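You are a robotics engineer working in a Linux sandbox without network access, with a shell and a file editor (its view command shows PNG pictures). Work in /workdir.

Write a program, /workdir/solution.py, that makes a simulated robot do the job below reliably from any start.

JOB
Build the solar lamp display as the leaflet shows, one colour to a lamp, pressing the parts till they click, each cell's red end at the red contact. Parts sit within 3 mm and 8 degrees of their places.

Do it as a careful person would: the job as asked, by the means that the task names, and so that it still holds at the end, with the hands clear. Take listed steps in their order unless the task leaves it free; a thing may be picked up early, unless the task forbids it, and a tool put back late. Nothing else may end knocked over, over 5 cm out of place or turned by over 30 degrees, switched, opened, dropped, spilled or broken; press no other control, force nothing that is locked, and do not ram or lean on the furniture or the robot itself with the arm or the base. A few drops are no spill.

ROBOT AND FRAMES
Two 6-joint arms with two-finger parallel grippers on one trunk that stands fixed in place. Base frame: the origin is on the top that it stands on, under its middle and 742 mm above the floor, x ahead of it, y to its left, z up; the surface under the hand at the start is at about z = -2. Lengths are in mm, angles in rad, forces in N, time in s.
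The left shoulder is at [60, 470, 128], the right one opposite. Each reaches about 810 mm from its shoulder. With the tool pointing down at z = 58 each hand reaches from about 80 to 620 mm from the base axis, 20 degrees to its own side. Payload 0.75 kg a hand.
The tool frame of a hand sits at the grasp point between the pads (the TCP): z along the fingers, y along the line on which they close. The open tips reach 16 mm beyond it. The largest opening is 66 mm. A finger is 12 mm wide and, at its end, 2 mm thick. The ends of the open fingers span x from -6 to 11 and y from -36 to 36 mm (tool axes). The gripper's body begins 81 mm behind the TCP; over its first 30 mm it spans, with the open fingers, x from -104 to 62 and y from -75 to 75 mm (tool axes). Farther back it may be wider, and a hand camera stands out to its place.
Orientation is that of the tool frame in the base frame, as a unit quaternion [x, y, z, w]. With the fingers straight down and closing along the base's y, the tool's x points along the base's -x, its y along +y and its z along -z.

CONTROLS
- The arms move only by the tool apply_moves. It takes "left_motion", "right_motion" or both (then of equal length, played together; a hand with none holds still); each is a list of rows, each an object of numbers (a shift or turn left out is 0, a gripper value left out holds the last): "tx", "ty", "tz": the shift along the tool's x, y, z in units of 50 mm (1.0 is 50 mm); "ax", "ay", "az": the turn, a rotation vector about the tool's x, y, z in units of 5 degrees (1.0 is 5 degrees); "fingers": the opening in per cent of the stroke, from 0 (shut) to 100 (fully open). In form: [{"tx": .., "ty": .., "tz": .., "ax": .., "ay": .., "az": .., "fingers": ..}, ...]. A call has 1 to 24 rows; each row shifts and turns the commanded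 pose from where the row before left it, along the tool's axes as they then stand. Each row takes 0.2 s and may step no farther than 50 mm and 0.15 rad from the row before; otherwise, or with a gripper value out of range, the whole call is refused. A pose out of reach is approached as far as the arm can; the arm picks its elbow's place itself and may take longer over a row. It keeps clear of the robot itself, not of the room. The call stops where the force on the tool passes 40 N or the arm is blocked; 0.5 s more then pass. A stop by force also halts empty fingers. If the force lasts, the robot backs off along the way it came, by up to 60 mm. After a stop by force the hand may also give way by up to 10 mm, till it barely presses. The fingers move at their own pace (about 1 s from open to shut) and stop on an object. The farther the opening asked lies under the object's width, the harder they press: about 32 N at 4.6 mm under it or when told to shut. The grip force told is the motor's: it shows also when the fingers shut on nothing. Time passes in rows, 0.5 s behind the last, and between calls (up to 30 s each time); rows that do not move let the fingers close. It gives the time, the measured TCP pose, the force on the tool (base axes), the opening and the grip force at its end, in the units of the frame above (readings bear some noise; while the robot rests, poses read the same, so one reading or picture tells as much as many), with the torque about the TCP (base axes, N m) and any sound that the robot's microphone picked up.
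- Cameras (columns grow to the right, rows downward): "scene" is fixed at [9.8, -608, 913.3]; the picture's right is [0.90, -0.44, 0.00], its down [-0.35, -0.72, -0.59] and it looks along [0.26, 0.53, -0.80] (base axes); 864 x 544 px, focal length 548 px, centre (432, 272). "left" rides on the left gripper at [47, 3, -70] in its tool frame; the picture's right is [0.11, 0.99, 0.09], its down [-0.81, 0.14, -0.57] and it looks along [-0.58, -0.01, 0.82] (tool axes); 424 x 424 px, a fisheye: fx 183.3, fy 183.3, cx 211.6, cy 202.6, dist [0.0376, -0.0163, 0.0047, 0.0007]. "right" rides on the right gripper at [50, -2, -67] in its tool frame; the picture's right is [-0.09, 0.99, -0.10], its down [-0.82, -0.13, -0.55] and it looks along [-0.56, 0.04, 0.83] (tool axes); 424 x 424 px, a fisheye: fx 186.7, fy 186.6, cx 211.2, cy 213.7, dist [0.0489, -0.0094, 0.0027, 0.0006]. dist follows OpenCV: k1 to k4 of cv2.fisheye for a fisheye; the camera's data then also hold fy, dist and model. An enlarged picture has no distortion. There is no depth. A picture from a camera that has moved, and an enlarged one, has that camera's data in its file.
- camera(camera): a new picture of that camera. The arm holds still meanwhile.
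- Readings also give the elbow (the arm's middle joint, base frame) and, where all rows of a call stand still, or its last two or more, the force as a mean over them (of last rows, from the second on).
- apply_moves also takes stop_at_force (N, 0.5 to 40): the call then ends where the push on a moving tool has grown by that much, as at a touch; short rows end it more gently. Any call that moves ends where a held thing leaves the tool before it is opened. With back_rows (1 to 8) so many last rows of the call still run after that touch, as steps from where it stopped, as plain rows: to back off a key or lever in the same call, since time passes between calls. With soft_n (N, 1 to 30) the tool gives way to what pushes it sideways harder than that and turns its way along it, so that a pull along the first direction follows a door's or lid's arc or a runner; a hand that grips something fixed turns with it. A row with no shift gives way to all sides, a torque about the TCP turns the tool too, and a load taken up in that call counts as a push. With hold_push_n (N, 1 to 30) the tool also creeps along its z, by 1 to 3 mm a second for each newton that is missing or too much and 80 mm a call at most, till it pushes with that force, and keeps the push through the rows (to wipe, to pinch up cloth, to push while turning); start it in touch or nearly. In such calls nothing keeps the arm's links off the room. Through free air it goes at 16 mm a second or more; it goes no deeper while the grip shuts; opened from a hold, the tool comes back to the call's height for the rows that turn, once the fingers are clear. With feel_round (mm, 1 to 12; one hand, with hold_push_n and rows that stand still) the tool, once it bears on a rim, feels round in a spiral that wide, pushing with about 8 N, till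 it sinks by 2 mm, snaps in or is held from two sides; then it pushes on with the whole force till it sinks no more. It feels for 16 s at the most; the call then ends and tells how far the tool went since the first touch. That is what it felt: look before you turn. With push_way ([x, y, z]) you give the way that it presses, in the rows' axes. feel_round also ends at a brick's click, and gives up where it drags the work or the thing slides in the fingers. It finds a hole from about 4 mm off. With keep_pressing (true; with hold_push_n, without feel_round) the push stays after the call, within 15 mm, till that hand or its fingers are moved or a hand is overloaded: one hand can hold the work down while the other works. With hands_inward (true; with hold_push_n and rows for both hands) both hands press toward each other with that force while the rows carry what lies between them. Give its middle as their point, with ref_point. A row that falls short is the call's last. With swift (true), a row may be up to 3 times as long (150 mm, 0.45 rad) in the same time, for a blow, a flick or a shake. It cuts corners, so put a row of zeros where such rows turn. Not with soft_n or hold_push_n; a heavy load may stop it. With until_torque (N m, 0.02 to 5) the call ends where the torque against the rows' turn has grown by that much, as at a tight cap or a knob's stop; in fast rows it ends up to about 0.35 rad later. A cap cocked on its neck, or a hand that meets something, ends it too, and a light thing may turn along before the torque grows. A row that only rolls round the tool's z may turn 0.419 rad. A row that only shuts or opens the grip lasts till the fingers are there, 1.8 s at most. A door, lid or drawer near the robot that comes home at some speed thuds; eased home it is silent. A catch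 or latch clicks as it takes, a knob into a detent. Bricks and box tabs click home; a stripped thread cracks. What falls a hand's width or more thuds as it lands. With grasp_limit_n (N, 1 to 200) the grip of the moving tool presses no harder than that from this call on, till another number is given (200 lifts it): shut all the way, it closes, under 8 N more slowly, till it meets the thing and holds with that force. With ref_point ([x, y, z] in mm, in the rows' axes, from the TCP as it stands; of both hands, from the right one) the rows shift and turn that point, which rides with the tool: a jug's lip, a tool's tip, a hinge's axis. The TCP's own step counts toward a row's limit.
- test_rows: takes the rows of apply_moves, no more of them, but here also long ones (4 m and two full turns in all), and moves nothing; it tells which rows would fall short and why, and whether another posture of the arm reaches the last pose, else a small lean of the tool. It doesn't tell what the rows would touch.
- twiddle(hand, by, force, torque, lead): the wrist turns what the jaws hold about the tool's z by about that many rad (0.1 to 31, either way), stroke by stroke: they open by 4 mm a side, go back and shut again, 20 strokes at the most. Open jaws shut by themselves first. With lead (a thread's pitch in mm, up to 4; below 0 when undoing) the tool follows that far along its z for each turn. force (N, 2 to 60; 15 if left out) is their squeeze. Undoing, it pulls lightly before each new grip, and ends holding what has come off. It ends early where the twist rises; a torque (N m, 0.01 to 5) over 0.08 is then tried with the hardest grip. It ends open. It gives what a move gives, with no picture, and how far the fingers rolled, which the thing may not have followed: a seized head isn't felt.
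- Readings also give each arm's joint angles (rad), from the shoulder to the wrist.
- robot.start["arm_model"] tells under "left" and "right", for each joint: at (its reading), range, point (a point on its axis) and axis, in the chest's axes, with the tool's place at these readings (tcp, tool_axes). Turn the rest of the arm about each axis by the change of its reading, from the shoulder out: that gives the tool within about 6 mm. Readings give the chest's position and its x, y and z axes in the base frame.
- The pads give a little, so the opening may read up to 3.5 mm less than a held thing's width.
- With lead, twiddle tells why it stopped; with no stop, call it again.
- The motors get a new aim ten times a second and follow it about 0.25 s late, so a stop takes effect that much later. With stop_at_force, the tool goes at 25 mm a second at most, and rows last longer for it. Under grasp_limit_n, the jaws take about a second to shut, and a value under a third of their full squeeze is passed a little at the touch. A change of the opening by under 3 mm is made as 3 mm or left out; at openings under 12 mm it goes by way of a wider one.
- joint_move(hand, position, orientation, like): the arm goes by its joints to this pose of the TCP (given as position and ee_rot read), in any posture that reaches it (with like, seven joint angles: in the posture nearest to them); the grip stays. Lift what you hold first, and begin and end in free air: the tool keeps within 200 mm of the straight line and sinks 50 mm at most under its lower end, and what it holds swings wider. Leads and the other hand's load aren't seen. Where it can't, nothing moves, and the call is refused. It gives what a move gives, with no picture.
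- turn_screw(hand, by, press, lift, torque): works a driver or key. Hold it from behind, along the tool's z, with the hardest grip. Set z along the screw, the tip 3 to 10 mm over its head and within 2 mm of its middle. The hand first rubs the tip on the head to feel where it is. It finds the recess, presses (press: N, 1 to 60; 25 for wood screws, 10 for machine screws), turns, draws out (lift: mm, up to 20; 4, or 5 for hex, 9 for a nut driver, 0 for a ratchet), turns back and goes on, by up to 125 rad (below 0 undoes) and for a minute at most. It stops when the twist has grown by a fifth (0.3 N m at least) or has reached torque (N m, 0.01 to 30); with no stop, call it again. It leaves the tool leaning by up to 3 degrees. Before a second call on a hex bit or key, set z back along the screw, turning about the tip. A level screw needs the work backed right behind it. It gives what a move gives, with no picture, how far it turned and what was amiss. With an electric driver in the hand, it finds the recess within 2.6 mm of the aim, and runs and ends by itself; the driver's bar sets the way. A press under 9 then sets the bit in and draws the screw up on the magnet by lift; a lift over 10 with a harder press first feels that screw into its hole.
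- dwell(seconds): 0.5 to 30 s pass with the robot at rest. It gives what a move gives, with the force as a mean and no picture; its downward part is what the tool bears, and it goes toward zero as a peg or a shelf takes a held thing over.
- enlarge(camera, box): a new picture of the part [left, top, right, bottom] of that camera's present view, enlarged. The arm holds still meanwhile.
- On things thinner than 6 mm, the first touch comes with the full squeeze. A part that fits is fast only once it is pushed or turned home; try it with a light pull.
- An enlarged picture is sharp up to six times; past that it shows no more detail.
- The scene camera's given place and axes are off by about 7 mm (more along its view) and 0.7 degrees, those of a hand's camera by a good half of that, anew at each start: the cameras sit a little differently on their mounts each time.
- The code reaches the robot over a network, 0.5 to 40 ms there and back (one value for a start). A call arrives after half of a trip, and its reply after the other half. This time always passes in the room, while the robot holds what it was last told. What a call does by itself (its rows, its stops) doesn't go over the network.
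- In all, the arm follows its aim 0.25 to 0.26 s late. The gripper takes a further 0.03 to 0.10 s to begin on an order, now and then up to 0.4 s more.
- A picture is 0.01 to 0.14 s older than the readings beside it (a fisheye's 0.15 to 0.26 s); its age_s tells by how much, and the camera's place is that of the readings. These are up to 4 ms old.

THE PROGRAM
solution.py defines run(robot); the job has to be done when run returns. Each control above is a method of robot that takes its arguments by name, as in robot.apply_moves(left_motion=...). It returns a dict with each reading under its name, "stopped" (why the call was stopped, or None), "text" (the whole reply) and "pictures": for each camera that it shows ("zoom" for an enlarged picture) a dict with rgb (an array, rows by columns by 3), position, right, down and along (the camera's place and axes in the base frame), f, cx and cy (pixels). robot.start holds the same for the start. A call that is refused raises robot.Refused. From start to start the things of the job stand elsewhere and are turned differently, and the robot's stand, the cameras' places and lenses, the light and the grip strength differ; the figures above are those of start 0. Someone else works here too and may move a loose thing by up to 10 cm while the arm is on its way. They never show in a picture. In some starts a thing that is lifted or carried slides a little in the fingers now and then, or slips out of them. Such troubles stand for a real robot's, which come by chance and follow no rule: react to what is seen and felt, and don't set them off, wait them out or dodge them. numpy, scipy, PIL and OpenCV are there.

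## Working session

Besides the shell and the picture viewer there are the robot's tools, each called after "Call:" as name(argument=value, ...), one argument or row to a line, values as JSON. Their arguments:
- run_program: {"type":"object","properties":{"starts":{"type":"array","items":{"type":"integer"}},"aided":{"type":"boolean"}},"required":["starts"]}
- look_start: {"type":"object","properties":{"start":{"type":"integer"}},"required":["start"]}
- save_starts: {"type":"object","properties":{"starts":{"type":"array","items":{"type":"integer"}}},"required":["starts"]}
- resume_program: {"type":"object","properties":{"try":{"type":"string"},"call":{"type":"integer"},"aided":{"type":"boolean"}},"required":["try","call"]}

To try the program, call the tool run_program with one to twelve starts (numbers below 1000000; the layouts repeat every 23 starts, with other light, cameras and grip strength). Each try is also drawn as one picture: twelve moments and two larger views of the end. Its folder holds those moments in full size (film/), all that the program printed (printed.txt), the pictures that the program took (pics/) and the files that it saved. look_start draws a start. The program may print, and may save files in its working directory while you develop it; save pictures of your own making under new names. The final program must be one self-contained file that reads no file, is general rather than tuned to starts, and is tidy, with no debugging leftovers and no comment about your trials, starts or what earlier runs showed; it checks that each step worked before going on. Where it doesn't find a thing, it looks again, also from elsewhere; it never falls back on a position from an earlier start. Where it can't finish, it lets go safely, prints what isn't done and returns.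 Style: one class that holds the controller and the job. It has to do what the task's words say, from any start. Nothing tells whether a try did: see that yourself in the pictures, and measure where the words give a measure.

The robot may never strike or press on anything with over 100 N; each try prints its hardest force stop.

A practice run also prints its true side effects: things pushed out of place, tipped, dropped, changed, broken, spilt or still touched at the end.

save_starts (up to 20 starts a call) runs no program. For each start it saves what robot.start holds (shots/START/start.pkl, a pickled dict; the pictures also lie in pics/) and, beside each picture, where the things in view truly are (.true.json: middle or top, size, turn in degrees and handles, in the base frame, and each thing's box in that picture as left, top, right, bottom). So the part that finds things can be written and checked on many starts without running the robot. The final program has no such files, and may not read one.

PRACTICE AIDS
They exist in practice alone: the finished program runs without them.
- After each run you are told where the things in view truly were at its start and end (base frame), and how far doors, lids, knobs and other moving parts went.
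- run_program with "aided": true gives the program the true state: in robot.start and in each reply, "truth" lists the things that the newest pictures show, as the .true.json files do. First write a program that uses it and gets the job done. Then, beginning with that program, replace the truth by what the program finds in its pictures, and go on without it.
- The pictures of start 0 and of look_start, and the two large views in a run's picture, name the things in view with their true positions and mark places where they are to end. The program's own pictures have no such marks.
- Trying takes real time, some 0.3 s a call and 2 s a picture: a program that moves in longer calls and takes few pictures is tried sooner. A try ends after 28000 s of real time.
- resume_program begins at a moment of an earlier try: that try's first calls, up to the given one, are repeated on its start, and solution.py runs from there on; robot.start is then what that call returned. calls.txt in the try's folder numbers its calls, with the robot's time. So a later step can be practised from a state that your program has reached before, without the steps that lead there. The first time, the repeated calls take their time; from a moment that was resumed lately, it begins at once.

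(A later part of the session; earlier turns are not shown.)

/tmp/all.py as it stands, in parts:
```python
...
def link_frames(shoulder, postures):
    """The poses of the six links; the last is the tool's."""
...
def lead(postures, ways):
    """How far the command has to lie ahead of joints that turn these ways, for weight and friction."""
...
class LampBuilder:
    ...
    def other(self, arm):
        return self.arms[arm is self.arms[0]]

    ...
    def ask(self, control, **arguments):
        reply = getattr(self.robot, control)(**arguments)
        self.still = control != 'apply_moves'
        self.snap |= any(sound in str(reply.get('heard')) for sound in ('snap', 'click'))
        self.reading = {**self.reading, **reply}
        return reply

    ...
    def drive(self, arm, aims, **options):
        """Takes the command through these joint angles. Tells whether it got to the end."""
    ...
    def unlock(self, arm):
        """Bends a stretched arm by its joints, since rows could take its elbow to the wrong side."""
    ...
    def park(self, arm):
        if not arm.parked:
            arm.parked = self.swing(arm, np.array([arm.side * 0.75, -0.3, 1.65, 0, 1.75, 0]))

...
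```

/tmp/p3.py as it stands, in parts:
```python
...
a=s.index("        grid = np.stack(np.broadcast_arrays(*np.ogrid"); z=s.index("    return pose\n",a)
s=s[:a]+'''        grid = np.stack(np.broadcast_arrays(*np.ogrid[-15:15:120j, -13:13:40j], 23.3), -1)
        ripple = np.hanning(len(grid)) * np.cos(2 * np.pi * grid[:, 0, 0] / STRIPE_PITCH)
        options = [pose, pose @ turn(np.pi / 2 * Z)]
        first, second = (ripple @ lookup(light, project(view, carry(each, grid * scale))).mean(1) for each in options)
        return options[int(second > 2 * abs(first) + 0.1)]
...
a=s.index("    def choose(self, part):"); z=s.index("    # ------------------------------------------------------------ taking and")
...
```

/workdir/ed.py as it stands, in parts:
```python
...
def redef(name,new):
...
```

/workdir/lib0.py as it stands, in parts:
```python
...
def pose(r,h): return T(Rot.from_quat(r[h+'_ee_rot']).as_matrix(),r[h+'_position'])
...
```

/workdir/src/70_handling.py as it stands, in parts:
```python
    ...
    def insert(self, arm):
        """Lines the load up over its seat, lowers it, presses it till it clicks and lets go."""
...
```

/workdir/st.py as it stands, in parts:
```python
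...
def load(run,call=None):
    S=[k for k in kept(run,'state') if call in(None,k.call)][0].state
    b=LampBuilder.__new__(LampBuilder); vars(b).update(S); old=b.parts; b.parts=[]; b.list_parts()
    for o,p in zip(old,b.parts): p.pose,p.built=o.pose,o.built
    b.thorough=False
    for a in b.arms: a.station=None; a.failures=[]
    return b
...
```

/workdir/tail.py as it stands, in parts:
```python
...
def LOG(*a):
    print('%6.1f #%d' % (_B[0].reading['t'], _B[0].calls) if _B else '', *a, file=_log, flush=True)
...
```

```bash
cd /workdir && cat src/60_motion.py && cat src/35_arm.py
```

```text
# ---------------------------------------------------------------- the controller and the job

class LampBuilder:
    def __init__(self, robot):
        self.robot = robot
        self.reading = robot.start
        self.arms = [self.new_arm('left', 1), self.new_arm('right', -1)]
        self.scale = 1.0
        self.table = -5.0
        self.stand = self.rack = self.leaflet = None
        self.parts = []
        self.order = None
        self.surveyed = self.thorough = self.still = self.snap = False

    def new_arm(self, name, side):
        arm = Record(name=name, side=side, shoulder=SHOULDER * (1, side, 1), offsets=np.zeros(6),
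                     greys=[3.9, 3.9], load=None, grip=None, plan=None, station=None, parked=False, failures=[])
        arm.aim = self.posture(arm) + lead(self.posture(arm), 0)
        arm.camera = view_of(self.reading['pictures'][name])
        arm.mount = inverse(self.tool(arm)) @ arm.camera.pose
        return arm

    def other(self, arm):
        return self.arms[arm is self.arms[0]]

    def note(self, trouble):
        """Reports a mishap and keeps the postures in which it happened, so that the next try differs."""
        print('Trying again: %s.' % trouble)
        LOG('TROUBLE', trouble)  #D
        for arm in self.arms:
            arm.failures += [] if arm.parked else [self.posture(arm)]

    # ------------------------------------------------------------ readings

    def ask(self, control, **arguments):
        reply = getattr(self.robot, control)(**arguments)
        self.still = control != 'apply_moves'
        self.snap |= any(sound in str(reply.get('heard')) for sound in ('snap', 'click'))
        self.reading = {**self.reading, **reply}
        return reply

    def read_posture(self, arm):
        pose = shift(self.reading[arm.name + '_position'])
        pose[:3, :3] = Rotation.from_quat(self.reading[arm.name + '_ee_rot']).as_matrix()
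        return postures_for(arm.shoulder, pose)

    def posture(self, arm):
        return self.read_posture(arm) + arm.offsets

    def tool(self, arm):
        return link_frames(arm.shoulder, self.posture(arm))[5]

    def gap(self, arm):
        return self.reading[arm.name + '_finger_gap']

    # ------------------------------------------------------------ obstacles

    def obstacles(self, arm, ignored=()):
        hulls = [hull_of([(-900, -1500, -100), (1500, 1500, self.table)]),
                 hull_of([(740, -1500, 0), (1500, 1500, 1500)]),
                 hull_of([(-60, -60, 0), (60, 60, 110)], rounded=True),
                 hull_of([(-35, -35, 0), (35, 35, 900)], turn(-16 * DEG * Y), True)]
        for each in self.arms:
            foot = shift(each.shoulder * (1, 1, 0))
            hulls += [hull_of([(-210, -110, -20), (105, 110, 2)], foot), hull_of([(-200, -70, 0), (0, 70, 80)], foot),
                      hull_of([(-72, -72, 0), (72, 72, 85)], foot, True),
                      hull_of([(-55, -55, 0), (55, 55, 160 if each is arm else 500)], foot, True)]
            if each is not arm and each.station is not None:
                hulls += arm_hulls(each.shoulder, each.station, self.gap(each))
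        if not self.surveyed:
            hulls.append(hull_of([(-100, -800, 0), (900, 800, 125)]))
        if self.leaflet is None:
            hulls.append(hull_of([(540, -330, 0), (900, 330, 270)]))
        else:
            hulls.append(hull_of(self.leaflet.size * np.array([(-219, 0, -200), (219, 312, 3)]),
                                 self.leaflet.pose @ SHEET))
        for thing in filter(None, (self.stand, self.rack)):
            hulls += [hull_of(solid.corners, thing.pose) for solid in thing.shape.solids]
        for part in self.parts:
            if part.pose is not None and not any(part is other for other in ignored):
                hulls.append(hull_of(corners_of(part.shape), part.pose, part.kind != 'sign'))
        return hulls

    def scenery(self, ignored=()):
        """The solids of all things whose place is known."""
        things = [thing for thing in (self.stand, self.rack, self.leaflet, *self.parts)
                  if thing and thing.pose is not None and not any(thing is other for other in ignored)]
        return [solid for thing in things for solid in moved_solids(thing.shape, thing.pose)]

    def room(self, arm, postures, balls, hulls):
        """The arm's clearance of these obstacles, or its command's clearance of the robot, whichever is less."""
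        commands = postures - arm.offsets + lead(postures, 0)
        return np.minimum(room_for(arm.shoulder, postures, balls, hulls),
                          2 * room_for(arm.shoulder, commands, balls[:len(hand_balls(0))], barred_hulls()))

    def rate(self, arm, poses, balls, ignored=()):
        """The postures for these tool poses, and a cost that is infinite where the arm can't go."""
        postures = postures_for(arm.shoulder, poses)
        costs = strain(postures)
        possible = np.isfinite(costs)
        if possible.any():
            room = self.room(arm, postures[possible], balls, self.obstacles(arm, ignored))
            costs[possible] += np.where(room > 0.2, 6 * np.maximum(1 - room, 0) ** 2, np.inf)
        for failure in arm.failures:
            costs += np.exp(-6 * length(postures - failure) ** 2)
        return postures, costs

    # ------------------------------------------------------------ moving

    def drive(self, arm, aims, **options):
        """Takes the command through these joint angles. Tells whether it got to the end."""
        aims = paced(arm.shoulder, np.vstack([arm.aim, aims]), 45, keep=True)
        for first in range(0, len(aims), 24):
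            batch = aims[first:first + 24]
            poses = link_frames(arm.shoulder, np.vstack([arm.aim, batch]))[5]
            steps = [inverse(before) @ after for before, after in zip(poses, poses[1:])]
            rows = [dict(zip(('tx', 'ty', 'tz', 'ax', 'ay', 'az'),
                             np.r_[step[:3, 3] / 50, turn_of(step) / (5 * DEG)].tolist())) for step in steps]
            reply = self.ask('apply_moves', **{arm.name + '_motion': rows}, **options)
            if reply['stopped'] or 'out of reach' in reply['text']:
                LOG('STOPPED', arm.name, reply['stopped'])  #D
                arm.aim = self.read_posture(arm) + lead(self.posture(arm), 0) * (not reply['stopped'])
                return False
            arm.aim = batch[-1]
        KEEP('drive', name=arm.name, aim=arm.aim, q=self.read_posture(arm), n=len(aims), r={k: v for k, v in reply.items() if k.startswith(arm.name)})  #D
        return True

    def glide(self, arm, postures, bend=0, **options):
        """Takes the arm on from the first posture, with the lead that its soft joints need."""
        ways = np.clip((postures - postures[np.maximum(np.arange(len(postures)) - 4, 0)]) / 0.003, -1, 1)
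        return self.drive(arm, (postures - arm.offsets + lead(postures, ways))[1:] + bend, **options)

    def slide(self, arm, pose, stride=12, **options):
        """Takes the tool straight to the pose. Tells whether it got there."""
        start = self.tool(arm)
        way, twist = pose[:3, 3] - start[:3, 3], turn_of(inverse(start) @ pose)
        shares = np.linspace(0, 1, int(max(length(way), 200 * length(twist)) / stride) + 3)
        poses = np.array([shift(share * way) @ start @ turn(share * twist) for share in shares])
        return self.glide(arm, postures_for(arm.shoulder, poses), **options)

    def rebase(self, arm, goal, share):
        """At rest in free air, puts a share of what the arm misses of its goal down to the command."""
        arm.aim = arm.aim + share * (self.posture(arm) - goal)

    def settle(self, arm, pose, point, tolerance):
        """Brings the tool down to the pose, always by the same short way, till this point of it is true."""
        if length(carry(self.tool(arm), point) - carry(pose, point)) > 10:
            self.slide(arm, shift(4 * Z) @ pose)
        goal, above = postures_for(arm.shoulder, np.array([pose, shift(4 * Z) @ pose]))
        back = np.copysign(np.maximum(np.abs(above - goal), 0.006), above - goal)
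        for share in (1, 0.8) + 6 * (0.6,):
            if not self.glide(arm, np.array([self.posture(arm)] + [goal + back * k for k in (1, 1, 0.6, 0.2, 0)])):
                raise RuntimeError('the %s hand met something' % arm.name)
            self.rebase(arm, goal, share)
            KEEP('settle', k=share, miss=carry(self.tool(arm), point) - carry(pose, point))  #D
            if length((carry(self.tool(arm), point) - carry(pose, point)) * (1, 1, 0.5)) < tolerance:
                break

    def route(self, arm, goal):
        """The postures of a short way to the goal with ample room, lifting the hand and swerving where needed."""
        start, hulls, balls = self.posture(arm), self.obstacles(arm), self.balls(arm)

        def way_by(first, last):
            corners = np.array([start, first, last, goal])
            room = self.room(arm, paced(arm.shoulder, corners, 14), balls, hulls)
            ramp = 0.3 * np.arange(len(room))
            lack = (np.minimum(room[0] + ramp, room[-1] + ramp[::-1]).clip(None, 2.5) - room).clip(0)
            free = room.min() >= min(0.2, room[0] - 0.1)
            risk = 100 * lack.max() + 10 * (lack ** 3).sum() + 1000 * (not free)
            return Record(corners=corners, free=free, risk=risk, cost=len(room) + risk, room=room)

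        best, random = Record(cost=np.inf), np.random.default_rng(len(arm.failures))
        rises = sorted(itertools.product((0, 60, 150, 280, 450), repeat=2), key=sum)
        for (first, last), span in itertools.product(rises, (555, 450)):
            best = cheapest(best, way_by(raised(start, first, span), raised(goal, last, span)))
            if best.risk < 2:
                break
        for swerves in random.normal(size=(150, 2, 6)) * random.choice((0, 0.06, 0.2), (150, 2, 1)):
            if best.risk > 60:
                best = cheapest(best, way_by(*np.clip(best.corners[1:3] + swerves, LOWEST + 0.1, HIGHEST - 0.1)))
        if best.risk > 100: LOG('  TIGHT', round(best.risk), best.room[0].round(1), best.room.min().round(1), best.room[-1].round(1))  #D
        if not best.free:
            raise RuntimeError('no free way for the %s arm' % arm.name)
        padded = np.vstack([start, start, start, paced(arm.shoulder, best.corners, 38), goal, goal])
        return (padded[:-2] + padded[1:-1] + padded[2:]) / 3

    def balls(self, arm, wish=15):
        """The hand and its load as they travel, when all of it needs the same room."""
        balls = hand_balls(self.gap(arm))
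        if arm.load:
            points = np.vstack([corners_of(arm.load.shape), arm.load.shape.points])
            points = carry(inverse(arm.grip), points[np.unique(points // 14, axis=0, return_index=True)[1]])
            balls = np.vstack([balls, np.c_[points, np.zeros((len(points), 2))]])
        balls[:, 4] = wish
        return balls

    def unlock(self, arm):
        """Bends a stretched arm by its joints, since rows could take its elbow to the wrong side."""
        if self.reading[arm.name + '_joint angles'][3] < (0.3 if self.stand else 0.6):
            posture = raised(self.read_posture(arm), 40, 565)
            pose = link_frames(arm.shoulder, posture)[5]
            with contextlib.suppress(self.robot.Refused):
                reply = self.ask('joint_move', hand=arm.name, position=pose[:3, 3].tolist(),
                                 orientation=Rotation.from_matrix(pose[:3, :3]).as_quat().tolist(),
                                 like=np.insert(posture, 2, 0).tolist())
                arm.aim = self.read_posture(arm) if reply['stopped'] else posture
                LOG('  UNLOCK', arm.name, 100 * posture, 100 * (self.read_posture(arm) + lead(posture, 0)))  #D

    def swing(self, arm, goal):
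        """Takes the arm by a free way to the goal posture. Tells whether it got there."""
        self.unlock(arm)
        return self.glide(arm, self.route(arm, goal))

    def travel(self, arm, goal):
        if not self.other(arm).load:
            self.park(self.other(arm))
        arm.parked = False
        if not self.swing(arm, goal):
            raise RuntimeError('the %s arm was stopped on its way' % arm.name)
        self.rebase(arm, goal, 0.5)

    def park(self, arm):
        if not arm.parked:
            arm.parked = self.swing(arm, np.array([arm.side * 0.75, -0.3, 1.65, 0, 1.75, 0]))

    def grip(self, arm, gap):
        self.ask('apply_moves', **{arm.name + '_motion': [{'fingers': float(min(100 * gap / WIDEST, 100))}]})

# ---------------------------------------------------------------- the arm and its hand

SHOULDER = np.array([60, 470, 128.0])
UPPER_ARM, FOREARM, HAND = np.array([59.55, 0, 300]), 300, 199.75
JOINTS = ((0 * Z, Z), (0 * Z, Y), (UPPER_ARM, Y), (FOREARM * Z, Z), (0 * Z, Y), (HAND * Z, Z))
LOWEST, HIGHEST = np.array([[-2.6, -1.5, 0.4, -2.95, 0.3, -2.97], [2.6, 1.15, 3.0, 2.95, 2.12, 2.97]])
STIFFNESS = np.array([250, 275, 220, 45, 90, 20]) * 1e3
FRICTION = np.array([6, 4.6, 4.4, 2.8, 2.5, 5.5]) * 1e-3
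WIDEST = 66
LIFT = 50
DETOUR = 5
SPIN_STEPS = np.array([turn(step * 15 * DEG * Z) for step in range(24)])
TIP = np.array([3.7, 0, 16.2])
# Cross sections of a finger: height along the tool, span in x, span in y beyond half the gap.
FINGER = ((16.2, (-1.4, 8.8), (0, 0.9)), (-32.6, (-19.1, 18.4), (4.9, 22.9)),
          (-45.6, (-23.8, 29), (6.25, 28)), (-60, (-29, 36), (4, 28)))


def robot_solids():
    """The fixed parts of the robot that stand on the table."""
    base = union(block((-210, 105), (-107, 107), (-8, 2), None), turned([(70, 0), (70, 90), (45, 200)], None))
    return union(turned([(60, 0), (60, 45), (40, 110)], None),
                 moved(turned([(25, 0), (25, 400)], None), turn(-16 * DEG * Y)),
                 *(moved(base, shift(SHOULDER * (1, side, 0))) for side in (1, -1))).solids


def link_frames(shoulder, postures):
    """The poses of the six links; the last is the tool's."""
    frame, frames = shift(shoulder), []
    for (offset, axis), angles in zip(JOINTS, np.moveaxis(postures, -1, 0)):
        cross = np.zeros((4, 4))
        cross[:3, :3] = np.cross(np.eye(3), axis)
        frame = frame @ (shift(offset) + np.multiply.outer(np.sin(angles), cross)
                         + np.multiply.outer(1 - np.cos(angles), cross @ cross))
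        frames.append(frame)
    return frames


def postures_for(shoulder, poses):
    """The joint angles that put the tool at the poses; a pose out of reach gives a straight arm."""
    x, y, z = np.moveaxis(poses[..., :3, 3] - HAND * poses[..., :3, 2] - shoulder, -1, 0)
    span, upper, crank = np.sqrt(x * x + y * y + z * z), length(UPPER_ARM), heading(UPPER_ARM[[2, 0]])

    def corner(a, b, opposite):
        return np.arccos(np.clip((a * a + b * b - opposite * opposite) / (2 * a * b), -1, 1))

    postures = np.zeros(span.shape + (6,))
    postures[..., 0] = np.arctan2(y, x)
    postures[..., 1] = np.arccos(z / span) - corner(upper, span, FOREARM) - crank
    postures[..., 2] = np.pi - corner(upper, FOREARM, span) + crank
    wrist = link_frames(shoulder, postures)[2][..., :3, :3].swapaxes(-1, -2) @ poses[..., :3, :3]
    postures[..., 3] = np.arctan2(wrist[..., 1, 2], wrist[..., 0, 2])
    postures[..., 4] = np.arccos(wrist[..., 2, 2].clip(-1, 1))
    postures[..., 5] = np.arctan2(wrist[..., 2, 1], -wrist[..., 2, 0])
    return postures


def strain(postures):
    """A cost that grows near the joints' limits and is infinite beyond them."""
    slack = np.minimum(postures - LOWEST, HIGHEST - postures) / (0.3, 0.3, 0.6, 0.5, 0.4, 0.2)
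    return np.where(slack.min(-1) < 0, np.inf, (np.maximum(1 - slack, 0) ** 2).sum(-1))


def bending(frames, place, force):
    """How far a force at this place turns the soft joints."""
    torques = [(np.cross(place - frame[..., :3, 3], force) * (frame[..., :3, :3] @ axis)).sum(-1)
               for frame, (_, axis) in zip(frames, JOINTS)]
    return np.stack(torques, -1) / STIFFNESS


def lead(postures, ways):
    """How far the command has to lie ahead of joints that turn these ways, for weight and friction."""
    frames = link_frames(0 * Z, postures)
    elbow, wrist, hand = frames[2][..., :3, 3], frames[3][..., :3, 3], (frames[5] @ (-10, 0, -95, 1))[..., :3]
    sag = (bending(frames, elbow, -10 * Z) * (np.arange(6) < 2) + bending(frames, wrist, -3.3 * Z)
           + bending(frames, hand, -4.7 * Z))
    return (FRICTION + 0.4 * np.abs(sag)) * ways - sag


def finger_sections(gap, heights):
    """The four corners of both fingers at each height, in the tool frame."""
    known = np.array([[(x, y + gap / 2, z) for x in xs for y in ys] for z, xs, ys in FINGER[::-1]])
    corners = np.apply_along_axis(lambda values: np.interp(heights, known[:, 0, 2], values), 0, known)
    return np.array([corners, corners * (1, -1, 1)])


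def finger_outline(gap):
    """The edges of the fingers that their own camera sees against the background."""
    return union(*(line(start, end, X) for tip, middle, base in finger_sections(gap, [s[0] for s in FINGER[:3]])
                   for start, end in ((tip[0], tip[2]), (tip[3], middle[3]), (tip[0], base[0]))))


def hand_balls(gap):
    """Balls that cover the hand: centre in the tool frame, radius and the clearance wished for."""
    sections = finger_sections(gap, [16, 9, 0, -12, -28, -45, -60])
    corners = np.vstack([sections.reshape(-1, 3), sections[:, 3:, 1::2].mean(2).reshape(-1, 3)])
    fingers = np.c_[corners, np.zeros(len(corners)), np.interp(corners[:, 2], (-45, 16), (18, 4))]
    rail = [(0, y, -93, 27, 18) for y in (-56, -28, 0, 28, 56)]
    camera = [(53, 0, -79, 16, 16), (40, 0, -105, 20, 16)]
    bracket = [(x, 0, -123, 27, 18) for x in (-40, -66, -92)]
    wrist = [(0, 0, z, 36, 20) for z in (-125, -160, -200)]
    return np.vstack([fingers, rail, camera, bracket, wrist])


def hull_of(corners, pose=np.eye(4), rounded=False):
    """An obstacle: the box, or the cylinder along z, that holds the corners of a thing at this pose."""
    low, high = np.min(corners, 0), np.max(corners, 0)
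    return Record(frame=inverse(pose @ shift((low + high) / 2)), half=(high - low) / 2, rounded=rounded)


def arm_hulls(shoulder, posture, gap):
    """A forearm and its hand as obstacles. Fingers that are close together count as one."""
    frames, sections = link_frames(shoulder, posture), finger_sections(gap, [16.2, 6, -8, -30, -60])
    fingers, balls = sections if gap > 30 else [np.hstack(sections)], hand_balls(gap)
    return [hull_of([(-35, -35, 0), (35, 35, FOREARM)], frames[2], True),
            *(hull_of(np.vstack(pair), frames[5]) for finger in fingers for pair in zip(finger, finger[1:])),
            *(hull_of([ball[:3] - ball[3], ball[:3] + ball[3]], frames[5], True) for ball in balls if ball[3])]


def barred_hulls():
    """The room round the robot's fixed parts that its controller keeps the commanded hand out of."""
    pillars = [(55, 60, np.eye(4)), (22, 900, shift(35 * X) @ turn(-19 * DEG * Y))]
    for foot in SHOULDER * ((1, 1, 0), (1, -1, 0)):
        pillars += [(radius, height, shift(foot + (x, y, 0))) for x, y, radius, height
                    in ((38, 25, 74, 86), (38, -25, 74, 86), (-14, 0, 111, 86), (0, 0, 52, 165))]
    return [hull_of([(-radius, -radius, -50), (radius, radius, height)], pose, True) for radius, height, pose in pillars]


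def distance_to(hull, points):
    local = np.abs(carry(hull.frame, points))
    if hull.rounded:
        local[..., 0], local[..., 1] = np.hypot(local[..., 0], local[..., 1]), 0
    beyond = local - hull.half
    return length(np.maximum(beyond, 0)) + np.minimum(beyond.max(-1), 0)


def room_for(shoulder, postures, balls, hulls):
    """For each posture the least clearance of arm and hand, as a share of that wished for."""
    frames = link_frames(shoulder, postures)
    elbow, wrist = frames[2][:, None, :3, 3], frames[3][:, None, :3, 3]
    hand = balls[:, :3] @ frames[5][:, :3, :3].swapaxes(1, 2) + frames[5][:, None, :3, 3]
    centres = np.hstack([hand, elbow + np.linspace(0.2, 0.85, 4)[:, None] * (wrist - elbow)])
    radii, wishes = np.vstack([balls[:, 3:], [(35, 30)] * 4]).T
    room = np.full(centres.shape[:2], 5.0)
    outer = np.flatnonzero(radii < 30)
    for start, end in ((shoulder, elbow), (elbow, elbow + 0.75 * (wrist - elbow))):
        offsets, link = centres[:, outer] - start, end - start
        share = (offsets * link).sum(-1) / length(link) ** 2
        apart = length(share.clip(0, 1)[..., None] * link - offsets) - 28 - radii[outer]
        room[:, outer] = np.minimum(room[:, outer], apart / 10)
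    middles = centres.mean(0)
    reach = length(centres - middles).max(0) + radii + 3 * wishes
    for hull in hulls:
        near = distance_to(hull, middles) < reach
        room[:, near] = np.minimum(room[:, near], (distance_to(hull, centres[:, near]) - radii[near]) / wishes[near])
    return room.min(1)


def paced(shoulder, corners, stride, keep=False):
    """Postures on from the first corner, with the hand moving a stride at most between them."""
    fine = np.linspace(corners[:-1], corners[1:], 9)
    poses = link_frames(shoulder, fine)[5]
    change = np.diff(poses, axis=0)
    turning = np.maximum(length(length(change[..., :3, :3])) / np.sqrt(2), np.abs(fine[1] - fine[0]).max(-1))
    efforts = 8 * np.maximum(length(change[..., :3, 3]), 320 * turning).max(0) / stride + 1e-6
    marks = np.r_[0, np.cumsum(np.ceil(efforts) if keep else efforts)]
    stops = np.linspace(0, marks[-1], int(np.ceil(marks[-1])) + 1)[1:]
    return np.array([np.interp(stops, marks, joint) for joint in corners.T]).T


def raised(posture, rise, span):
    """The posture with the wrist higher up, and drawn in to within a span of the shoulder."""
    if not rise:
        return posture
    wrist = link_frames(0 * Z, posture)[3][:3, 3]
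    height = min(wrist[2] + rise, span - 100)
    out = np.clip(length(wrist[:2]), 230, np.sqrt(span ** 2 - height ** 2))
    shoulder, elbow = postures_for(0 * Z, shift([out, 0, height + HAND]))[1:3]
    pitch = posture[4] + (posture[1] + posture[2] - shoulder - elbow) * np.cos(posture[3])
    return np.array([posture[0], shoulder, elbow, posture[3], np.clip(pitch, 0.5, 1.6), posture[5]])
```

```bash
cd /workdir && cat mk.sh res.py && cat tail.py && cat x9.py | head -40; grep -h UNLOCK runs/038_start*/log.txt | grep -v "right \[ 9[789]\|right \[13" | head
```

```text
#!/bin/bash
# mk.sh [experiment.py]  -> development solution.py
cd /workdir; cat src/*.py $1 tail.py > solution.py; python -m py_compile solution.py
# res.py run call : appends the saved controller state at that call to the development solution.py
from dev import *
import base64,zlib
S=[k for k in kept(sys.argv[1],'state') if k.call==int(sys.argv[2])][0].state
for t in S['parts']+[S['stand'],S['rack'],S['leaflet']]:
    if t: t.shape=None
for a in S['arms']: a.camera.rgb=None
open('solution.py','a').write('\nRESUME=%r\n'%base64.b64encode(zlib.compress(pickle.dumps(S))))


import pickle, time, traceback, os
np.set_printoptions(precision=1, suppress=True, linewidth=170, legacy='1.25')
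_log = open('log.txt', 'w'); _keep = open('keep.pkl', 'wb'); _B = []
def LOG(*a):
    print('%6.1f #%d' % (_B[0].reading['t'], _B[0].calls) if _B else '', *a, file=_log, flush=True)
def _slim(v):
    if isinstance(v, Record) and hasattr(v, 'rgb'):
        return Record(**{**vars(v), 'edges': None, 'colours': None, 'fingers': None})
    if isinstance(v, list): return [_slim(x) for x in v]
    return v
def KEEP(tag, **k):
    pickle.dump((tag, _B[0].calls, {n: _slim(v) for n, v in k.items()}), _keep); _keep.flush()
def STATE(b, note):
    LOG('STATE', note); KEEP('state', note=note, state={k: v for k, v in vars(b).items() if k not in ('robot', 'reading') and not callable(v)})
def TRUE(b, part):
    name = {'cell': 'rechargeable cell', 'sign': 'price sign'}.get(part.kind, '%s lamp %s' % (part.colour, part.kind))
    T = getattr(b, 'truth', []); S = [t for t in T if 'stand' in t['name']]
    if S: b.true_stand = S[0]
    if not hasattr(b, 'true_stand'): return
    S = b.true_stand; W = shift([*S['centre'][:2], S['foot_top_z'][0]]) @ turn(S['yaw'] * DEG * Z); k = S['size'][0] / 360 / b.scale
    R = [(carry(inverse(W), t['centre']) - k * carry(part.seat, middle_of(part.shape)), round(wrap(t['yaw'] - S['yaw'], 360)), t['tilt']) for t in T if t['name'] == name]
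    if R and (part.kind != 'cell' or min(length(r[0]) for r in R) < 60): LOG('  TRUE', part.name, *min(R, key=lambda r: length(r[0])))
_ask = LampBuilder.ask
def _counted(self, control, **k):
    self.calls += 1
    r = _ask(self, control, **k)
    extra = [l for l in r['text'].split('\n') if l.strip() and not l.startswith(('left_', 'right_', 'chest', 't:', 'truth', 'heard: snap', 'stops so far', 'left joints', 'right joints'))]
    if extra and control not in ('enlarge', 'camera'): LOG('   says:', ' | '.join(extra)[:300])
    if 'truth' in r and r['truth']:
        self.truth = r['truth']; seen = vars(self).setdefault('seen', {}); busy = [p for p in self.parts if not p.built][:1]
        for t in self.truth:
            if 'stand' in t['name']: self.true_stand = t
            n = t['name'].replace(' lamp ', ' ')
            if 'cell' in n: continue
            if n in seen and length(np.subtract(t['centre'], seen[n]['centre'])) > 1.9 and not (busy and busy[0].name == n and (busy[0].pose is None or busy[0].snapped)): LOG('   MOVED', n, seen[n]['centre'], t['centre'], t['tilt']); seen[n] = t
            if n not in seen or (busy and busy[0].name == n): seen[n] = t
    return r
LampBuilder.ask = _counted; LampBuilder.calls = 0
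def run(robot):
    if 'RESUME' in globals():
        import base64, zlib
        b = LampBuilder.__new__(LampBuilder); vars(b).update(pickle.loads(zlib.decompress(base64.b64decode(RESUME)))); b.robot = robot; b.reading = robot.start; b.resumed = True
        old = b.parts; b.parts = []; b.list_parts()
        b.thorough = True
        for a in b.arms: a.station = None; a.failures = []
        for o, p in zip(old, b.parts):
            for key in ('pose', 'built'): setattr(p, key, getattr(o, key))
            for a in b.arms:
                if a.load is o: a.load = p
        b.stand.shape = moved(stand_shape(), np.eye(4), b.scale)
        if b.rack: b.rack.shape = moved(rack_shape(), np.eye(4), b.scale)
        b.leaflet.shape = moved(leaflet_shape(), np.eye(4), b.leaflet.size)
    else: b = LampBuilder(robot); b.resumed = False
    _B[:] = [b]; t0 = time.time(); c0 = time.process_time()
    try: exp(b) if 'exp' in globals() else b.work()
    except BaseException: LOG(traceback.format_exc()); raise
    finally: LOG('real', round(time.time() - t0), 'cpu', round(time.process_time() - c0))


def exp(b):
    rng = np.random.default_rng(int(abs(b.reading['left_position'][0]) * 10)); done = set(); travel = b.travel
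    def dropping(arm, goal):
        if arm.load and arm.load.name not in done:
            done.add(arm.load.name); part = arm.load
            if part.kind in DISCS and rng.random() < 0.7:
                poses = np.array([shift(h * Z) @ s @ q for h in (40, 80, 120, 160) for s in b.free_spots(part, (125,)) for q in SPIN_STEPS[::2]])
                Q, C = b.rate(arm, poses @ arm.grip, b.balls(arm, 14)); C += poses[:, 2, 3] / 30
                if np.isfinite(C.min()):
                    travel(arm, Q[C.argmin()])
                    LOG('DROP', arm.load.name, b.tool(arm)[:3, 3]); b.grip(arm, 66); b.rest(); b.grip(arm, 0)
                    raise RuntimeError('dropped on purpose')
        travel(arm, goal)
    b.travel = dropping
    b.work()
  72.3 #40   UNLOCK right [ 21.6   4.3  93.5 -18.1 160.   99.3] [ 21.8  42.7  30.2 -19.6 205.1  96.7]
  76.0 #42   UNLOCK right [ 14.7   4.3  93.5 -18.9 160.   85.8] [ 14.8  41.5  30.1 -20.2 203.1  80.6]
   1.6 #1   UNLOCK left [-97.9  36.   93.5  -0.  160.  -97.1] [-97.8  37.4  91.6  -0.2 160.4 -97. ]
   1.6 #1   UNLOCK left [-98.2  36.8  93.5  -0.2 160.  -97.5] [-98.3  38.3  92.3  -0.2 160.3 -97.3]
```

```bash
cd /workdir && cat > x10.py <<'EOF'


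def exp(b):
    arm = b.arms[1]
    def J(tag): LOG(tag, np.round(100 * np.array(b.reading['right_joint angles'])), b.reading['right_position'], b.reading['right_elbow'])
    J('start')
    b.ask('dwell', seconds=0.5); J('dwell')
    b.park(b.arms[0]); J('left parked')
    b.unlock(arm); J('unlock'); LOG(b.reading['text'][:900])
    for like in (None,):
        posture = np.array([0.98, 0.2, 1.3, 0, 1.6, 0.97]); pose = link_frames(arm.shoulder, posture)[5]
        r = b.ask('joint_move', hand=arm.name, position=pose[:3, 3].tolist(), orientation=Rotation.from_matrix(pose[:3, :3]).as_quat().tolist(), like=np.insert(posture, 2, 0).tolist())
        J('again'); LOG(pose[:3, 3], r['text'][:400])
        b.ask('dwell', seconds=2); J('dwell')
EOF
./mk.sh x10.py
```

```text
(no output)
```

Call:
run_program(
  starts=[46],
  aided=true,
)

```text
start 46: the program ran to its end; ended at 10 s after 5 calls; force stops 0; side effects: none; picture: runs/039_start46/film.png
truly, at the start (base frame, mm): lamp display stand middle [273.0, 41.0, 28.0], turned -91.0 degrees; price sign middle [303.0, 313.0, 53.0], turned -2.0 degrees; black lamp spike middle [391.0, 90.0, 9.0], turned -46.0 degrees; black lamp tube middle [328.0, 384.0, 59.0], turned -12.0 degrees; black lamp lens middle [531.0, -300.0, 28.0], turned 98.0 degrees; black lamp head middle [493.0, -377.0, 13.0], turned -159.0 degrees; rechargeable cell middle [204.0, 454.0, 14.0], turned 94.0 degrees; black lamp lid middle [285.0, -464.0, 10.0], turned 173.0 degrees; white lamp spike middle [411.0, 493.0, 10.0], turned -56.0 degrees; white lamp tube middle [452.0, 270.0, 10.0], turned 50.0 degrees; white lamp lens middle [381.0, 3.0, 28.0], turned -98.0 degrees; white lamp head middle [28.0, -330.0, 13.0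], turned 35.0 degrees; rechargeable cell middle [233.0, 326.0, 14.0], turned -36.0 degrees; white lamp lid middle [381.0, -222.0, 10.0], turned -132.0 degrees; orange lamp spike middle [196.0, 355.0, 16.0], turned -83.0 degrees; orange lamp tube middle [369.0, 200.0, 10.0], turned -84.0 degrees
truly, at the end (base frame, mm): lamp display stand middle [273.0, 41.0, 28.0], turned -91.0 degrees; price sign middle [303.0, 313.0, 53.0], turned -2.0 degrees; black lamp spike middle [391.0, 90.0, 9.0], turned -46.0 degrees; black lamp tube middle [328.0, 384.0, 59.0], turned -12.0 degrees; black lamp lens middle [531.0, -300.0, 28.0], turned 98.0 degrees; black lamp head middle [493.0, -377.0, 13.0], turned -159.0 degrees; rechargeable cell middle [204.0, 454.0, 14.0], turned 94.0 degrees; black lamp lid middle [285.0, -464.0, 10.0], turned 173.0 degrees; white lamp spike middle [411.0, 493.0, 10.0], turned -56.0 degrees; white lamp tube middle [452.0, 270.0, 10.0], turned 50.0 degrees; white lamp lens middle [381.0, 3.0, 28.0], turned -98.0 degrees; white lamp head middle [28.0, -330.0, 13.0], turned 35.0 degrees; rechargeable cell middle [233.0, 326.0, 14.0], turned -36.0 degrees; white lamp lid middle [381.0, -222.0, 10.0], turned -132.0 degrees; orange lamp spike middle [196.0, 355.0, 16.0], turned -83.0 degrees; orange lamp tube middle [369.0, 200.0, 10.0], turned -84.0 degrees
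```

```bash
cd /workdir && cat runs/039_start46/log.txt | cut -c1-250
```

```text
   0.0 #0 start [ 98.  84.   0.  23.   0. 210.  97.] [349.1, -35.9, 229.3] [206.0, -251.2, 284.0]
   1.0 #1 dwell [ 98.  84.   0.  23.   0. 209.  97.] [348.6, -36.0, 229.5] [206.0, -252.0, 284.9]
   5.0 #2 left parked [ 98.  84.   0.  21.   0. 210.  97.] [348.3, -36.4, 232.7] [206.1, -251.0, 284.0]
   6.5 #3   UNLOCK right [ 98.2  35.4  93.5   0.5 160.   97.5] [ 98.3  68.8  34.4   0.5 199.8  97.1]
   6.5 #3 unlock [ 98.  87.   0.   3.   1. 216.  97.] [346.5, -38.2, 263.9] [208.0, -247.9, 277.1]
   6.5 #3 t: 6.5
left_position: [257.4, 653.7, 297.3]
left_ee_rot: [-0.366, 0.931, 0.009, 0.017]
left_force: [4.4, 2.4, 2.8]
left_moment: [0.05, -0.05, 0.1]
left_finger_gap: 65.9
left_grasp_force: 0.1
left_joint angles: [-0.747, -0.297, 0.0, 1.651, -0.003, 1.751, 0.0]
left_elbow: [36.9, 449.1, 431.9]
right_position: [346.5, -38.2, 263.9]
right_ee_rot: [-0.007, 0.999, 0.034, 0.02]
right_force: [0.5, 2.2, -3.5]
right_moment: [0.05, -0.07, -0.04]
right_finger_gap: 65.9
right_grasp_force: 0.1
right_joint angles: [0.983, 0.867, 0.0, 0.033, 0.007, 2.162, 0.972]
right_elbow: [208.0, -247.9, 277.1]
chest position: [-0.1, -0.2, 128.1]
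chest axes: [[1.0, 0.0, 0.0], [0.0, 1.0, 0.0], [0.0, 0.0, 1.0]]
   7.6 #4 again [ 98.  90.   0.   3.   0. 221.  97.] [343.7, -42.9, 245.4] [211.0, -242.9, 267.2]
   7.6 #4 [ 297.  -116.6  231.8] t: 7.6
left_position: [257.4, 653.8, 297.3]
left_ee_rot: [-0.366, 0.931, 0.009, 0.017]
left_force: [4.8, 2.3, 2.2]
left_moment: [0.06, -0.01, 0.11]
left_finger_gap: 65.9
left_grasp_force: 0.1
left_joint angles: [-0.747, -0.297, 0.0, 1.651, -0.003, 1.751, 0.0]
left_elbow: [36.9, 449.1, 431.9]
right_position: [343.7, -42.9, 245.4]
right_ee_rot: [-0.006, 1.0, -0.001, -0.003]
right_force: [4.7, 7.2, 7
  10.2 #5 dwell [ 98.  90.   0.   3.   0. 221.  97.] [343.7, -43.0, 245.4] [211.0, -242.9, 267.2]
  10.2 #5 real 5 cpu 0
```

```bash
cd /workdir && cat ed.py && python - <<'EOF'
import pickle,glob,numpy as np
R=[]
for f in glob.glob('shots/*/start.pkl'):
    s=pickle.load(open(f,'rb'))
    for n in ('left','right'): R.append((s[n+'_joint angles'][3],f.split('/')[1],n,s[n+'_joint angles'][5]))
print(len(R),sorted(R)[:12])
EOF
python - <<'EOF'
from ed import *
redef('unlock', '''    def unlock(self, arm):
        """Bends a stretched arm. The hand tips inward meanwhile, which takes the elbow to the proper side."""
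        angles = np.delete(self.reading[arm.name + '_joint angles'], 2)
        if angles[2] < (0.3 if self.stand else 0.6):
            arm.aim = angles + lead(angles, 0)
            self.drive(arm, arm.aim + np.outer(np.linspace(0, 0.9 - angles[2], 12), (0, -0.55, 1, 0, 0, 0)))
            LOG('  UNLOCK', arm.name, 100 * angles, 100 * np.delete(self.reading[arm.name + '_joint angles'], 2), 100 * arm.aim)  #D
''')
EOF
cat > x10.py <<'EOF'


def exp(b):
    arm = min(b.arms, key=lambda a: b.reading[a.name + '_joint angles'][3])
    def J(tag): LOG(tag, np.round(100 * np.array(b.reading[arm.name + '_joint angles'])), b.reading[arm.name + '_position'])
    J('start'); q0 = np.delete(b.reading[arm.name + '_joint angles'], 2)
    b.park(b.other(arm)); J('other parked')
    b.unlock(arm); J('unlock')
    straight = q0 + (0.196 - q0[2]) * np.array([0, -0.5, 1, 0, -0.5, 0])
    b.drive(arm, np.array([straight, straight, straight, straight, straight, straight - (0, 0, 0, 0, 0.2, 0), straight + (0, -0.15, 0.25, 0, -0.4, 0)])); J('locked?')
    b.unlock(arm); J('unlock')
    b.park(arm); J('parked')
EOF
./mk.sh x10.py
```

```text
import glob
def sub(old,new,count=1):
    hits=[f for f in glob.glob('/workdir/src/*.py') if old in open(f).read()]
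    n=sum(open(f).read().count(old) for f in hits)
    assert n==count or (count==0 and n>0),(n,old[:80])
    for f in hits:
        s=open(f).read(); open(f,'w').write(s.replace(old,new))
def redef(name,new):
    "replace a whole def (function or method)"
    import re
    for f in glob.glob('/workdir/src/*.py'):
        s=open(f).read(); m=re.search(r'^( {0,4})def %s\('%name,s,re.M)
        if m and (len(m.group(1))==len(new)-len(new.lstrip(' ')) or not new):
            ind=len(m.group(1)); e=re.search(r'\n\n+(?= {0,%d}\S)|\n*\Z'%ind,s[m.end():])
            open(f,'w').write(s[:m.start()]+new.rstrip('\n')+s[m.end()+(e.start() if new else e.end()):]); return
    raise KeyError(name)
106 [(0.229, '46', 'right', 2.096), (0.258, '52', 'left', 2.086), (0.271, '99', 'left', 2.072), (0.332, '71', 'left', 2.047), (0.403, '1', 'left', 2.012), (0.412, '95', 'left', 1.998), (0.428, '72', 'left', 1.99), (0.459, '118', 'left', 1.976), (0.499, '6', 'left', 1.967), (0.504, '92', 'right', 1.967), (0.518, '116', 'left', 1.958), (0.555, '53', 'left', 1.937)]
```

Call:
run_program(
  starts=[46,52],
  aided=true,
)

```text
start 46: the program ran to its end; ended at 23 s after 7 calls; force stops 0; side effects: none; picture: runs/040_start46/film.png
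truly, at the start (base frame, mm): lamp display stand middle [273.0, 41.0, 28.0], turned -91.0 degrees; price sign middle [303.0, 313.0, 53.0], turned -2.0 degrees; black lamp spike middle [391.0, 90.0, 9.0], turned -46.0 degrees; black lamp tube middle [328.0, 384.0, 59.0], turned -12.0 degrees; black lamp lens middle [531.0, -300.0, 28.0], turned 98.0 degrees; black lamp head middle [493.0, -377.0, 13.0], turned -159.0 degrees; rechargeable cell middle [204.0, 454.0, 14.0], turned 94.0 degrees; black lamp lid middle [285.0, -464.0, 10.0], turned 173.0 degrees; white lamp spike middle [411.0, 493.0, 10.0], turned -56.0 degrees; white lamp tube middle [452.0, 270.0, 10.0], turned 50.0 degrees; white lamp lens middle [381.0, 3.0, 28.0], turned -98.0 degrees; white lamp head middle [28.0, -330.0, 13.0], turned 35.0 degrees; rechargeable cell middle [233.0, 326.0, 14.0], turned -36.0 degrees; white lamp lid middle [381.0, -222.0, 10.0], turned -132.0 degrees; orange lamp spike middle [196.0, 355.0, 16.0], turned -83.0 degrees; orange lamp tube middle [369.0, 200.0, 10.0], turned -84.0 degrees
truly, at the end (base frame, mm): lamp display stand middle [273.0, 41.0, 28.0], turned -91.0 degrees; price sign middle [303.0, 313.0, 53.0], turned -2.0 degrees; black lamp spike middle [391.0, 90.0, 9.0], turned -46.0 degrees; black lamp tube middle [328.0, 384.0, 59.0], turned -12.0 degrees; black lamp lens middle [531.0, -300.0, 28.0], turned 98.0 degrees; black lamp head middle [493.0, -377.0, 13.0], turned -159.0 degrees; rechargeable cell middle [204.0, 454.0, 14.0], turned 94.0 degrees; black lamp lid middle [285.0, -464.0, 10.0], turned 173.0 degrees; white lamp spike middle [411.0, 493.0, 10.0], turned -56.0 degrees; white lamp tube middle [452.0, 270.0, 10.0], turned 50.0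 degrees; white lamp lens middle [381.0, 3.0, 28.0], turned -98.0 degrees; white lamp head middle [28.0, -330.0, 13.0], turned 35.0 degrees; rechargeable cell middle [233.0, 326.0, 14.0], turned -36.0 degrees; white lamp lid middle [381.0, -222.0, 10.0], turned -132.0 degrees; orange lamp spike middle [196.0, 355.0, 16.0], turned -83.0 degrees; orange lamp tube middle [369.0, 200.0, 10.0], turned -84.0 degrees

start 52: the program ran to its end; ended at 19 s after 7 calls; force stops 0; side effects: none; picture: runs/040_start52/film.png
truly, at the start (base frame, mm): lamp display stand middle [378.0, -86.0, 26.0], turned 61.0 degrees; price sign middle [388.0, 160.0, 50.0], turned 1.0 degrees; black lamp spike middle [320.0, 149.0, 14.0], turned -37.0 degrees; black lamp tube middle [406.0, 203.0, 56.0], turned 75.0 degrees; black lamp lens middle [582.0, -538.0, 26.0], turned -124.0 degrees; black lamp head middle [124.0, -324.0, 11.0], turned 38.0 degrees; rechargeable cell middle [216.0, 475.0, 4.0], turned -177.0 degrees; black lamp lid middle [412.0, -547.0, 8.0], turned 111.0 degrees; white lamp spike middle [191.0, -14.0, 6.0], turned 57.0 degrees; white lamp tube middle [84.0, 247.0, 8.0], turned -131.0 degrees; white lamp lens middle [461.0, -284.0, 26.0], turned 106.0 degrees; white lamp head middle [244.0, -337.0, 11.0], turned -62.0 degrees; rechargeable cell middle [306.0, 264.0, 12.0], turned 9.0 degrees; white lamp lid middle [327.0, -400.0, 8.0], turned -89.0 degrees; orange lamp spike middle [488.0, 308.0, 7.0], turned -176.0 degrees; orange lamp tube middle [149.0, 102.0, 8.0], turned 101.0 degrees
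truly, at the end (base frame, mm): lamp display stand middle [378.0, -86.0, 26.0], turned 61.0 degrees; price sign middle [388.0, 160.0, 50.0], turned 1.0 degrees; black lamp spike middle [320.0, 149.0, 14.0], turned -37.0 degrees; black lamp tube middle [406.0, 203.0, 56.0], turned 75.0 degrees; black lamp lens middle [582.0, -538.0, 26.0], turned -124.0 degrees; black lamp head middle [124.0, -324.0, 11.0], turned 38.0 degrees; rechargeable cell middle [216.0, 475.0, 4.0], turned -177.0 degrees; black lamp lid middle [412.0, -547.0, 8.0], turned 111.0 degrees; white lamp spike middle [191.0, -14.0, 6.0], turned 57.0 degrees; white lamp tube middle [84.0, 247.0, 8.0], turned -131.0 degrees; white lamp lens middle [461.0, -284.0, 26.0], turned 106.0 degrees; white lamp head middle [244.0, -337.0, 11.0], turned -62.0 degrees; rechargeable cell middle [306.0, 264.0, 12.0], turned 9.0 degrees; white lamp lid middle [327.0, -400.0, 8.0], turned -89.0 degrees; orange lamp spike middle [488.0, 308.0, 7.0], turned -176.0 degrees; orange lamp tube middle [149.0, 102.0, 8.0], turned 101.0 degrees
```

```bash
cd /workdir && cat runs/040_start*/log.txt | cut -c1-250
```

```text
   0.0 #0 start [ 98.  84.   0.  23.   0. 210.  97.] [349.1, -35.9, 229.3]
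   4.0 #1 other parked [ 98.  84.   0.  21.   0. 210.  97.] [348.2, -36.4, 232.6]
   6.9 #2   UNLOCK right [ 98.3  84.   21.3   0.5 210.3  97.4] [ 98.3  48.2  89.4   0.3 210.   97.2] [ 98.3  43.7  89.    0.4 210.3  97.4]
   6.9 #2 unlock [ 98.  48.   0.  89.   0. 210.  97.] [293.2, -119.6, 236.0]
  10.0 #3 locked? [ 98.  94.   0.   4.   0. 194.  97.] [376.6, 5.1, 229.9]
  13.4 #4    says: stopped in row 12 (right hand): the arm was blocked; the commanded pose is now the measured one
  13.4 #4 STOPPED right stopped in row 12 (right hand): the arm was blocked; the commanded pose is now the measured one
  13.4 #4   UNLOCK right [ 98.3  93.9   3.8   0.2 193.7  97.4] [ 98.3  93.9   4.2   0.3 220.6  97.2] [ 98.3  77.8  36.6   0.3 204.   97.2]
  13.4 #4 unlock [ 98.  94.   0.   4.   0. 221.  97.] [346.7, -39.2, 224.6]
  16.4 #5   UNLOCK right [ 98.3  93.9   4.2   0.3 220.6  97.2] [ 98.3  46.8  91.3   0.2 219.2  97.2] [ 98.3  44.2  89.1   0.2 220.6  97.2]
  23.5 #7 parked [-74. -30.   0. 164.  -1. 176.   0.] [256.1, -653.4, 300.5]
  23.5 #7 real 11 cpu 0
   0.0 #0 start [ 98.  82.   0.  26.   0. 209.  97.] [350.1, 38.2, 229.9]
   3.0 #1 other parked [ 98.  83.   0.  25.   0. 209.  97.] [349.4, 38.5, 230.2]
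   4.3 #2    says: left hand out of reach, approached as far as the arm can: row 4 (row 4: the arm is stretched; short by 9.0 mm and 0.017 rad)
   4.3 #2 STOPPED left None
   4.3 #2   UNLOCK left [ 97.9  82.6  25.1   0.3 209.1  97. ] [ 98.1  81.5  27.6   5.6 205.8  99.8] [ -98.2   79.5   25.6   -5.6  206.3 -100. ]
   4.3 #2 unlock [ 98.  82.   0.  28.   6. 206. 100.] [342.7, 29.1, 229.3]
  11.5 #4 locked? [-99.  70.   0.  52.  -0. 168. -97.] [372.7, 943.2, 226.3]
  14.2 #5    says: left hand out of reach, approached as far as the arm can: row 11 (row 11: the arm is stretched; short by 8.0 mm and 0.017 rad)
  14.2 #5 STOPPED left None
  14.2 #5   UNLOCK left [-98.6  70.   52.5  -0.3 168.2 -97.4] [-102.1   81.9   26.7  -11.5  175.8 -103.1] [102.1  77.9  28.5  11.4 174.1 102.8]
  14.2 #5 unlock [-102.   82.    0.   27.  -12.  176. -103.] [345.8, 978.7, 239.4]
  15.5 #6    says: left hand out of reach, approached as far as the arm can: row 4 (row 4: the arm is stretched; short by 9.0 mm and 0.035 rad)
  15.5 #6 STOPPED left None
  15.5 #6   UNLOCK left [-102.1   81.9   26.7  -11.5  175.8 -103.1] [-102.3   81.9   26.9  -15.9  173.8 -104. ] [102.2  80.2  24.   16.  174.6 104. ]
  19.1 #7 parked [-75. -31.   0. 165.  -0. 175.  -0.] [254.3, 652.9, 299.4]
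  19.1 #7 real 9 cpu 0
```

```bash
cd /workdir && python - <<'EOF'
from ed import *
redef('unlock', '''    def unlock(self, arm):
        """Bends a stretched arm. The hand tips inward meanwhile, which takes the elbow to the proper side."""
        for _ in range(3):
            angles = np.delete(self.reading[arm.name + '_joint angles'], 2)
            if angles[2] > (0.3 if self.stand else 0.6):
                break
            angles[[0, 3, 5]] *= -arm.side
            arm.aim = angles + lead(angles, 0)
            self.drive(arm, arm.aim + np.outer(np.linspace(0, 0.9 - angles[2], 16), (0, -0.55, 1, 0, 0, 0)))
            LOG('  UNLOCK', arm.name, 100 * angles, 100 * np.delete(self.reading[arm.name + '_joint angles'], 2), 100 * arm.aim)  #D
''')
EOF
grep -n contextlib src/*.py; sed -i 's/q0 = np.delete(b.reading\[arm.name + ._joint angles.\], 2)/q0 = np.delete(b.reading[arm.name + "_joint angles"], 2); q0[[0,3,5]] *= -arm.side/' x10.py; ./mk.sh x10.py
```

```text
src/10_geometry.py:6:import contextlib
src/70_handling.py:247:        with contextlib.suppress(RuntimeError):
src/70_handling.py:437:            with contextlib.suppress(RuntimeError):
src/70_handling.py:493:                with contextlib.suppress(RuntimeError, self.robot.Refused):
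```

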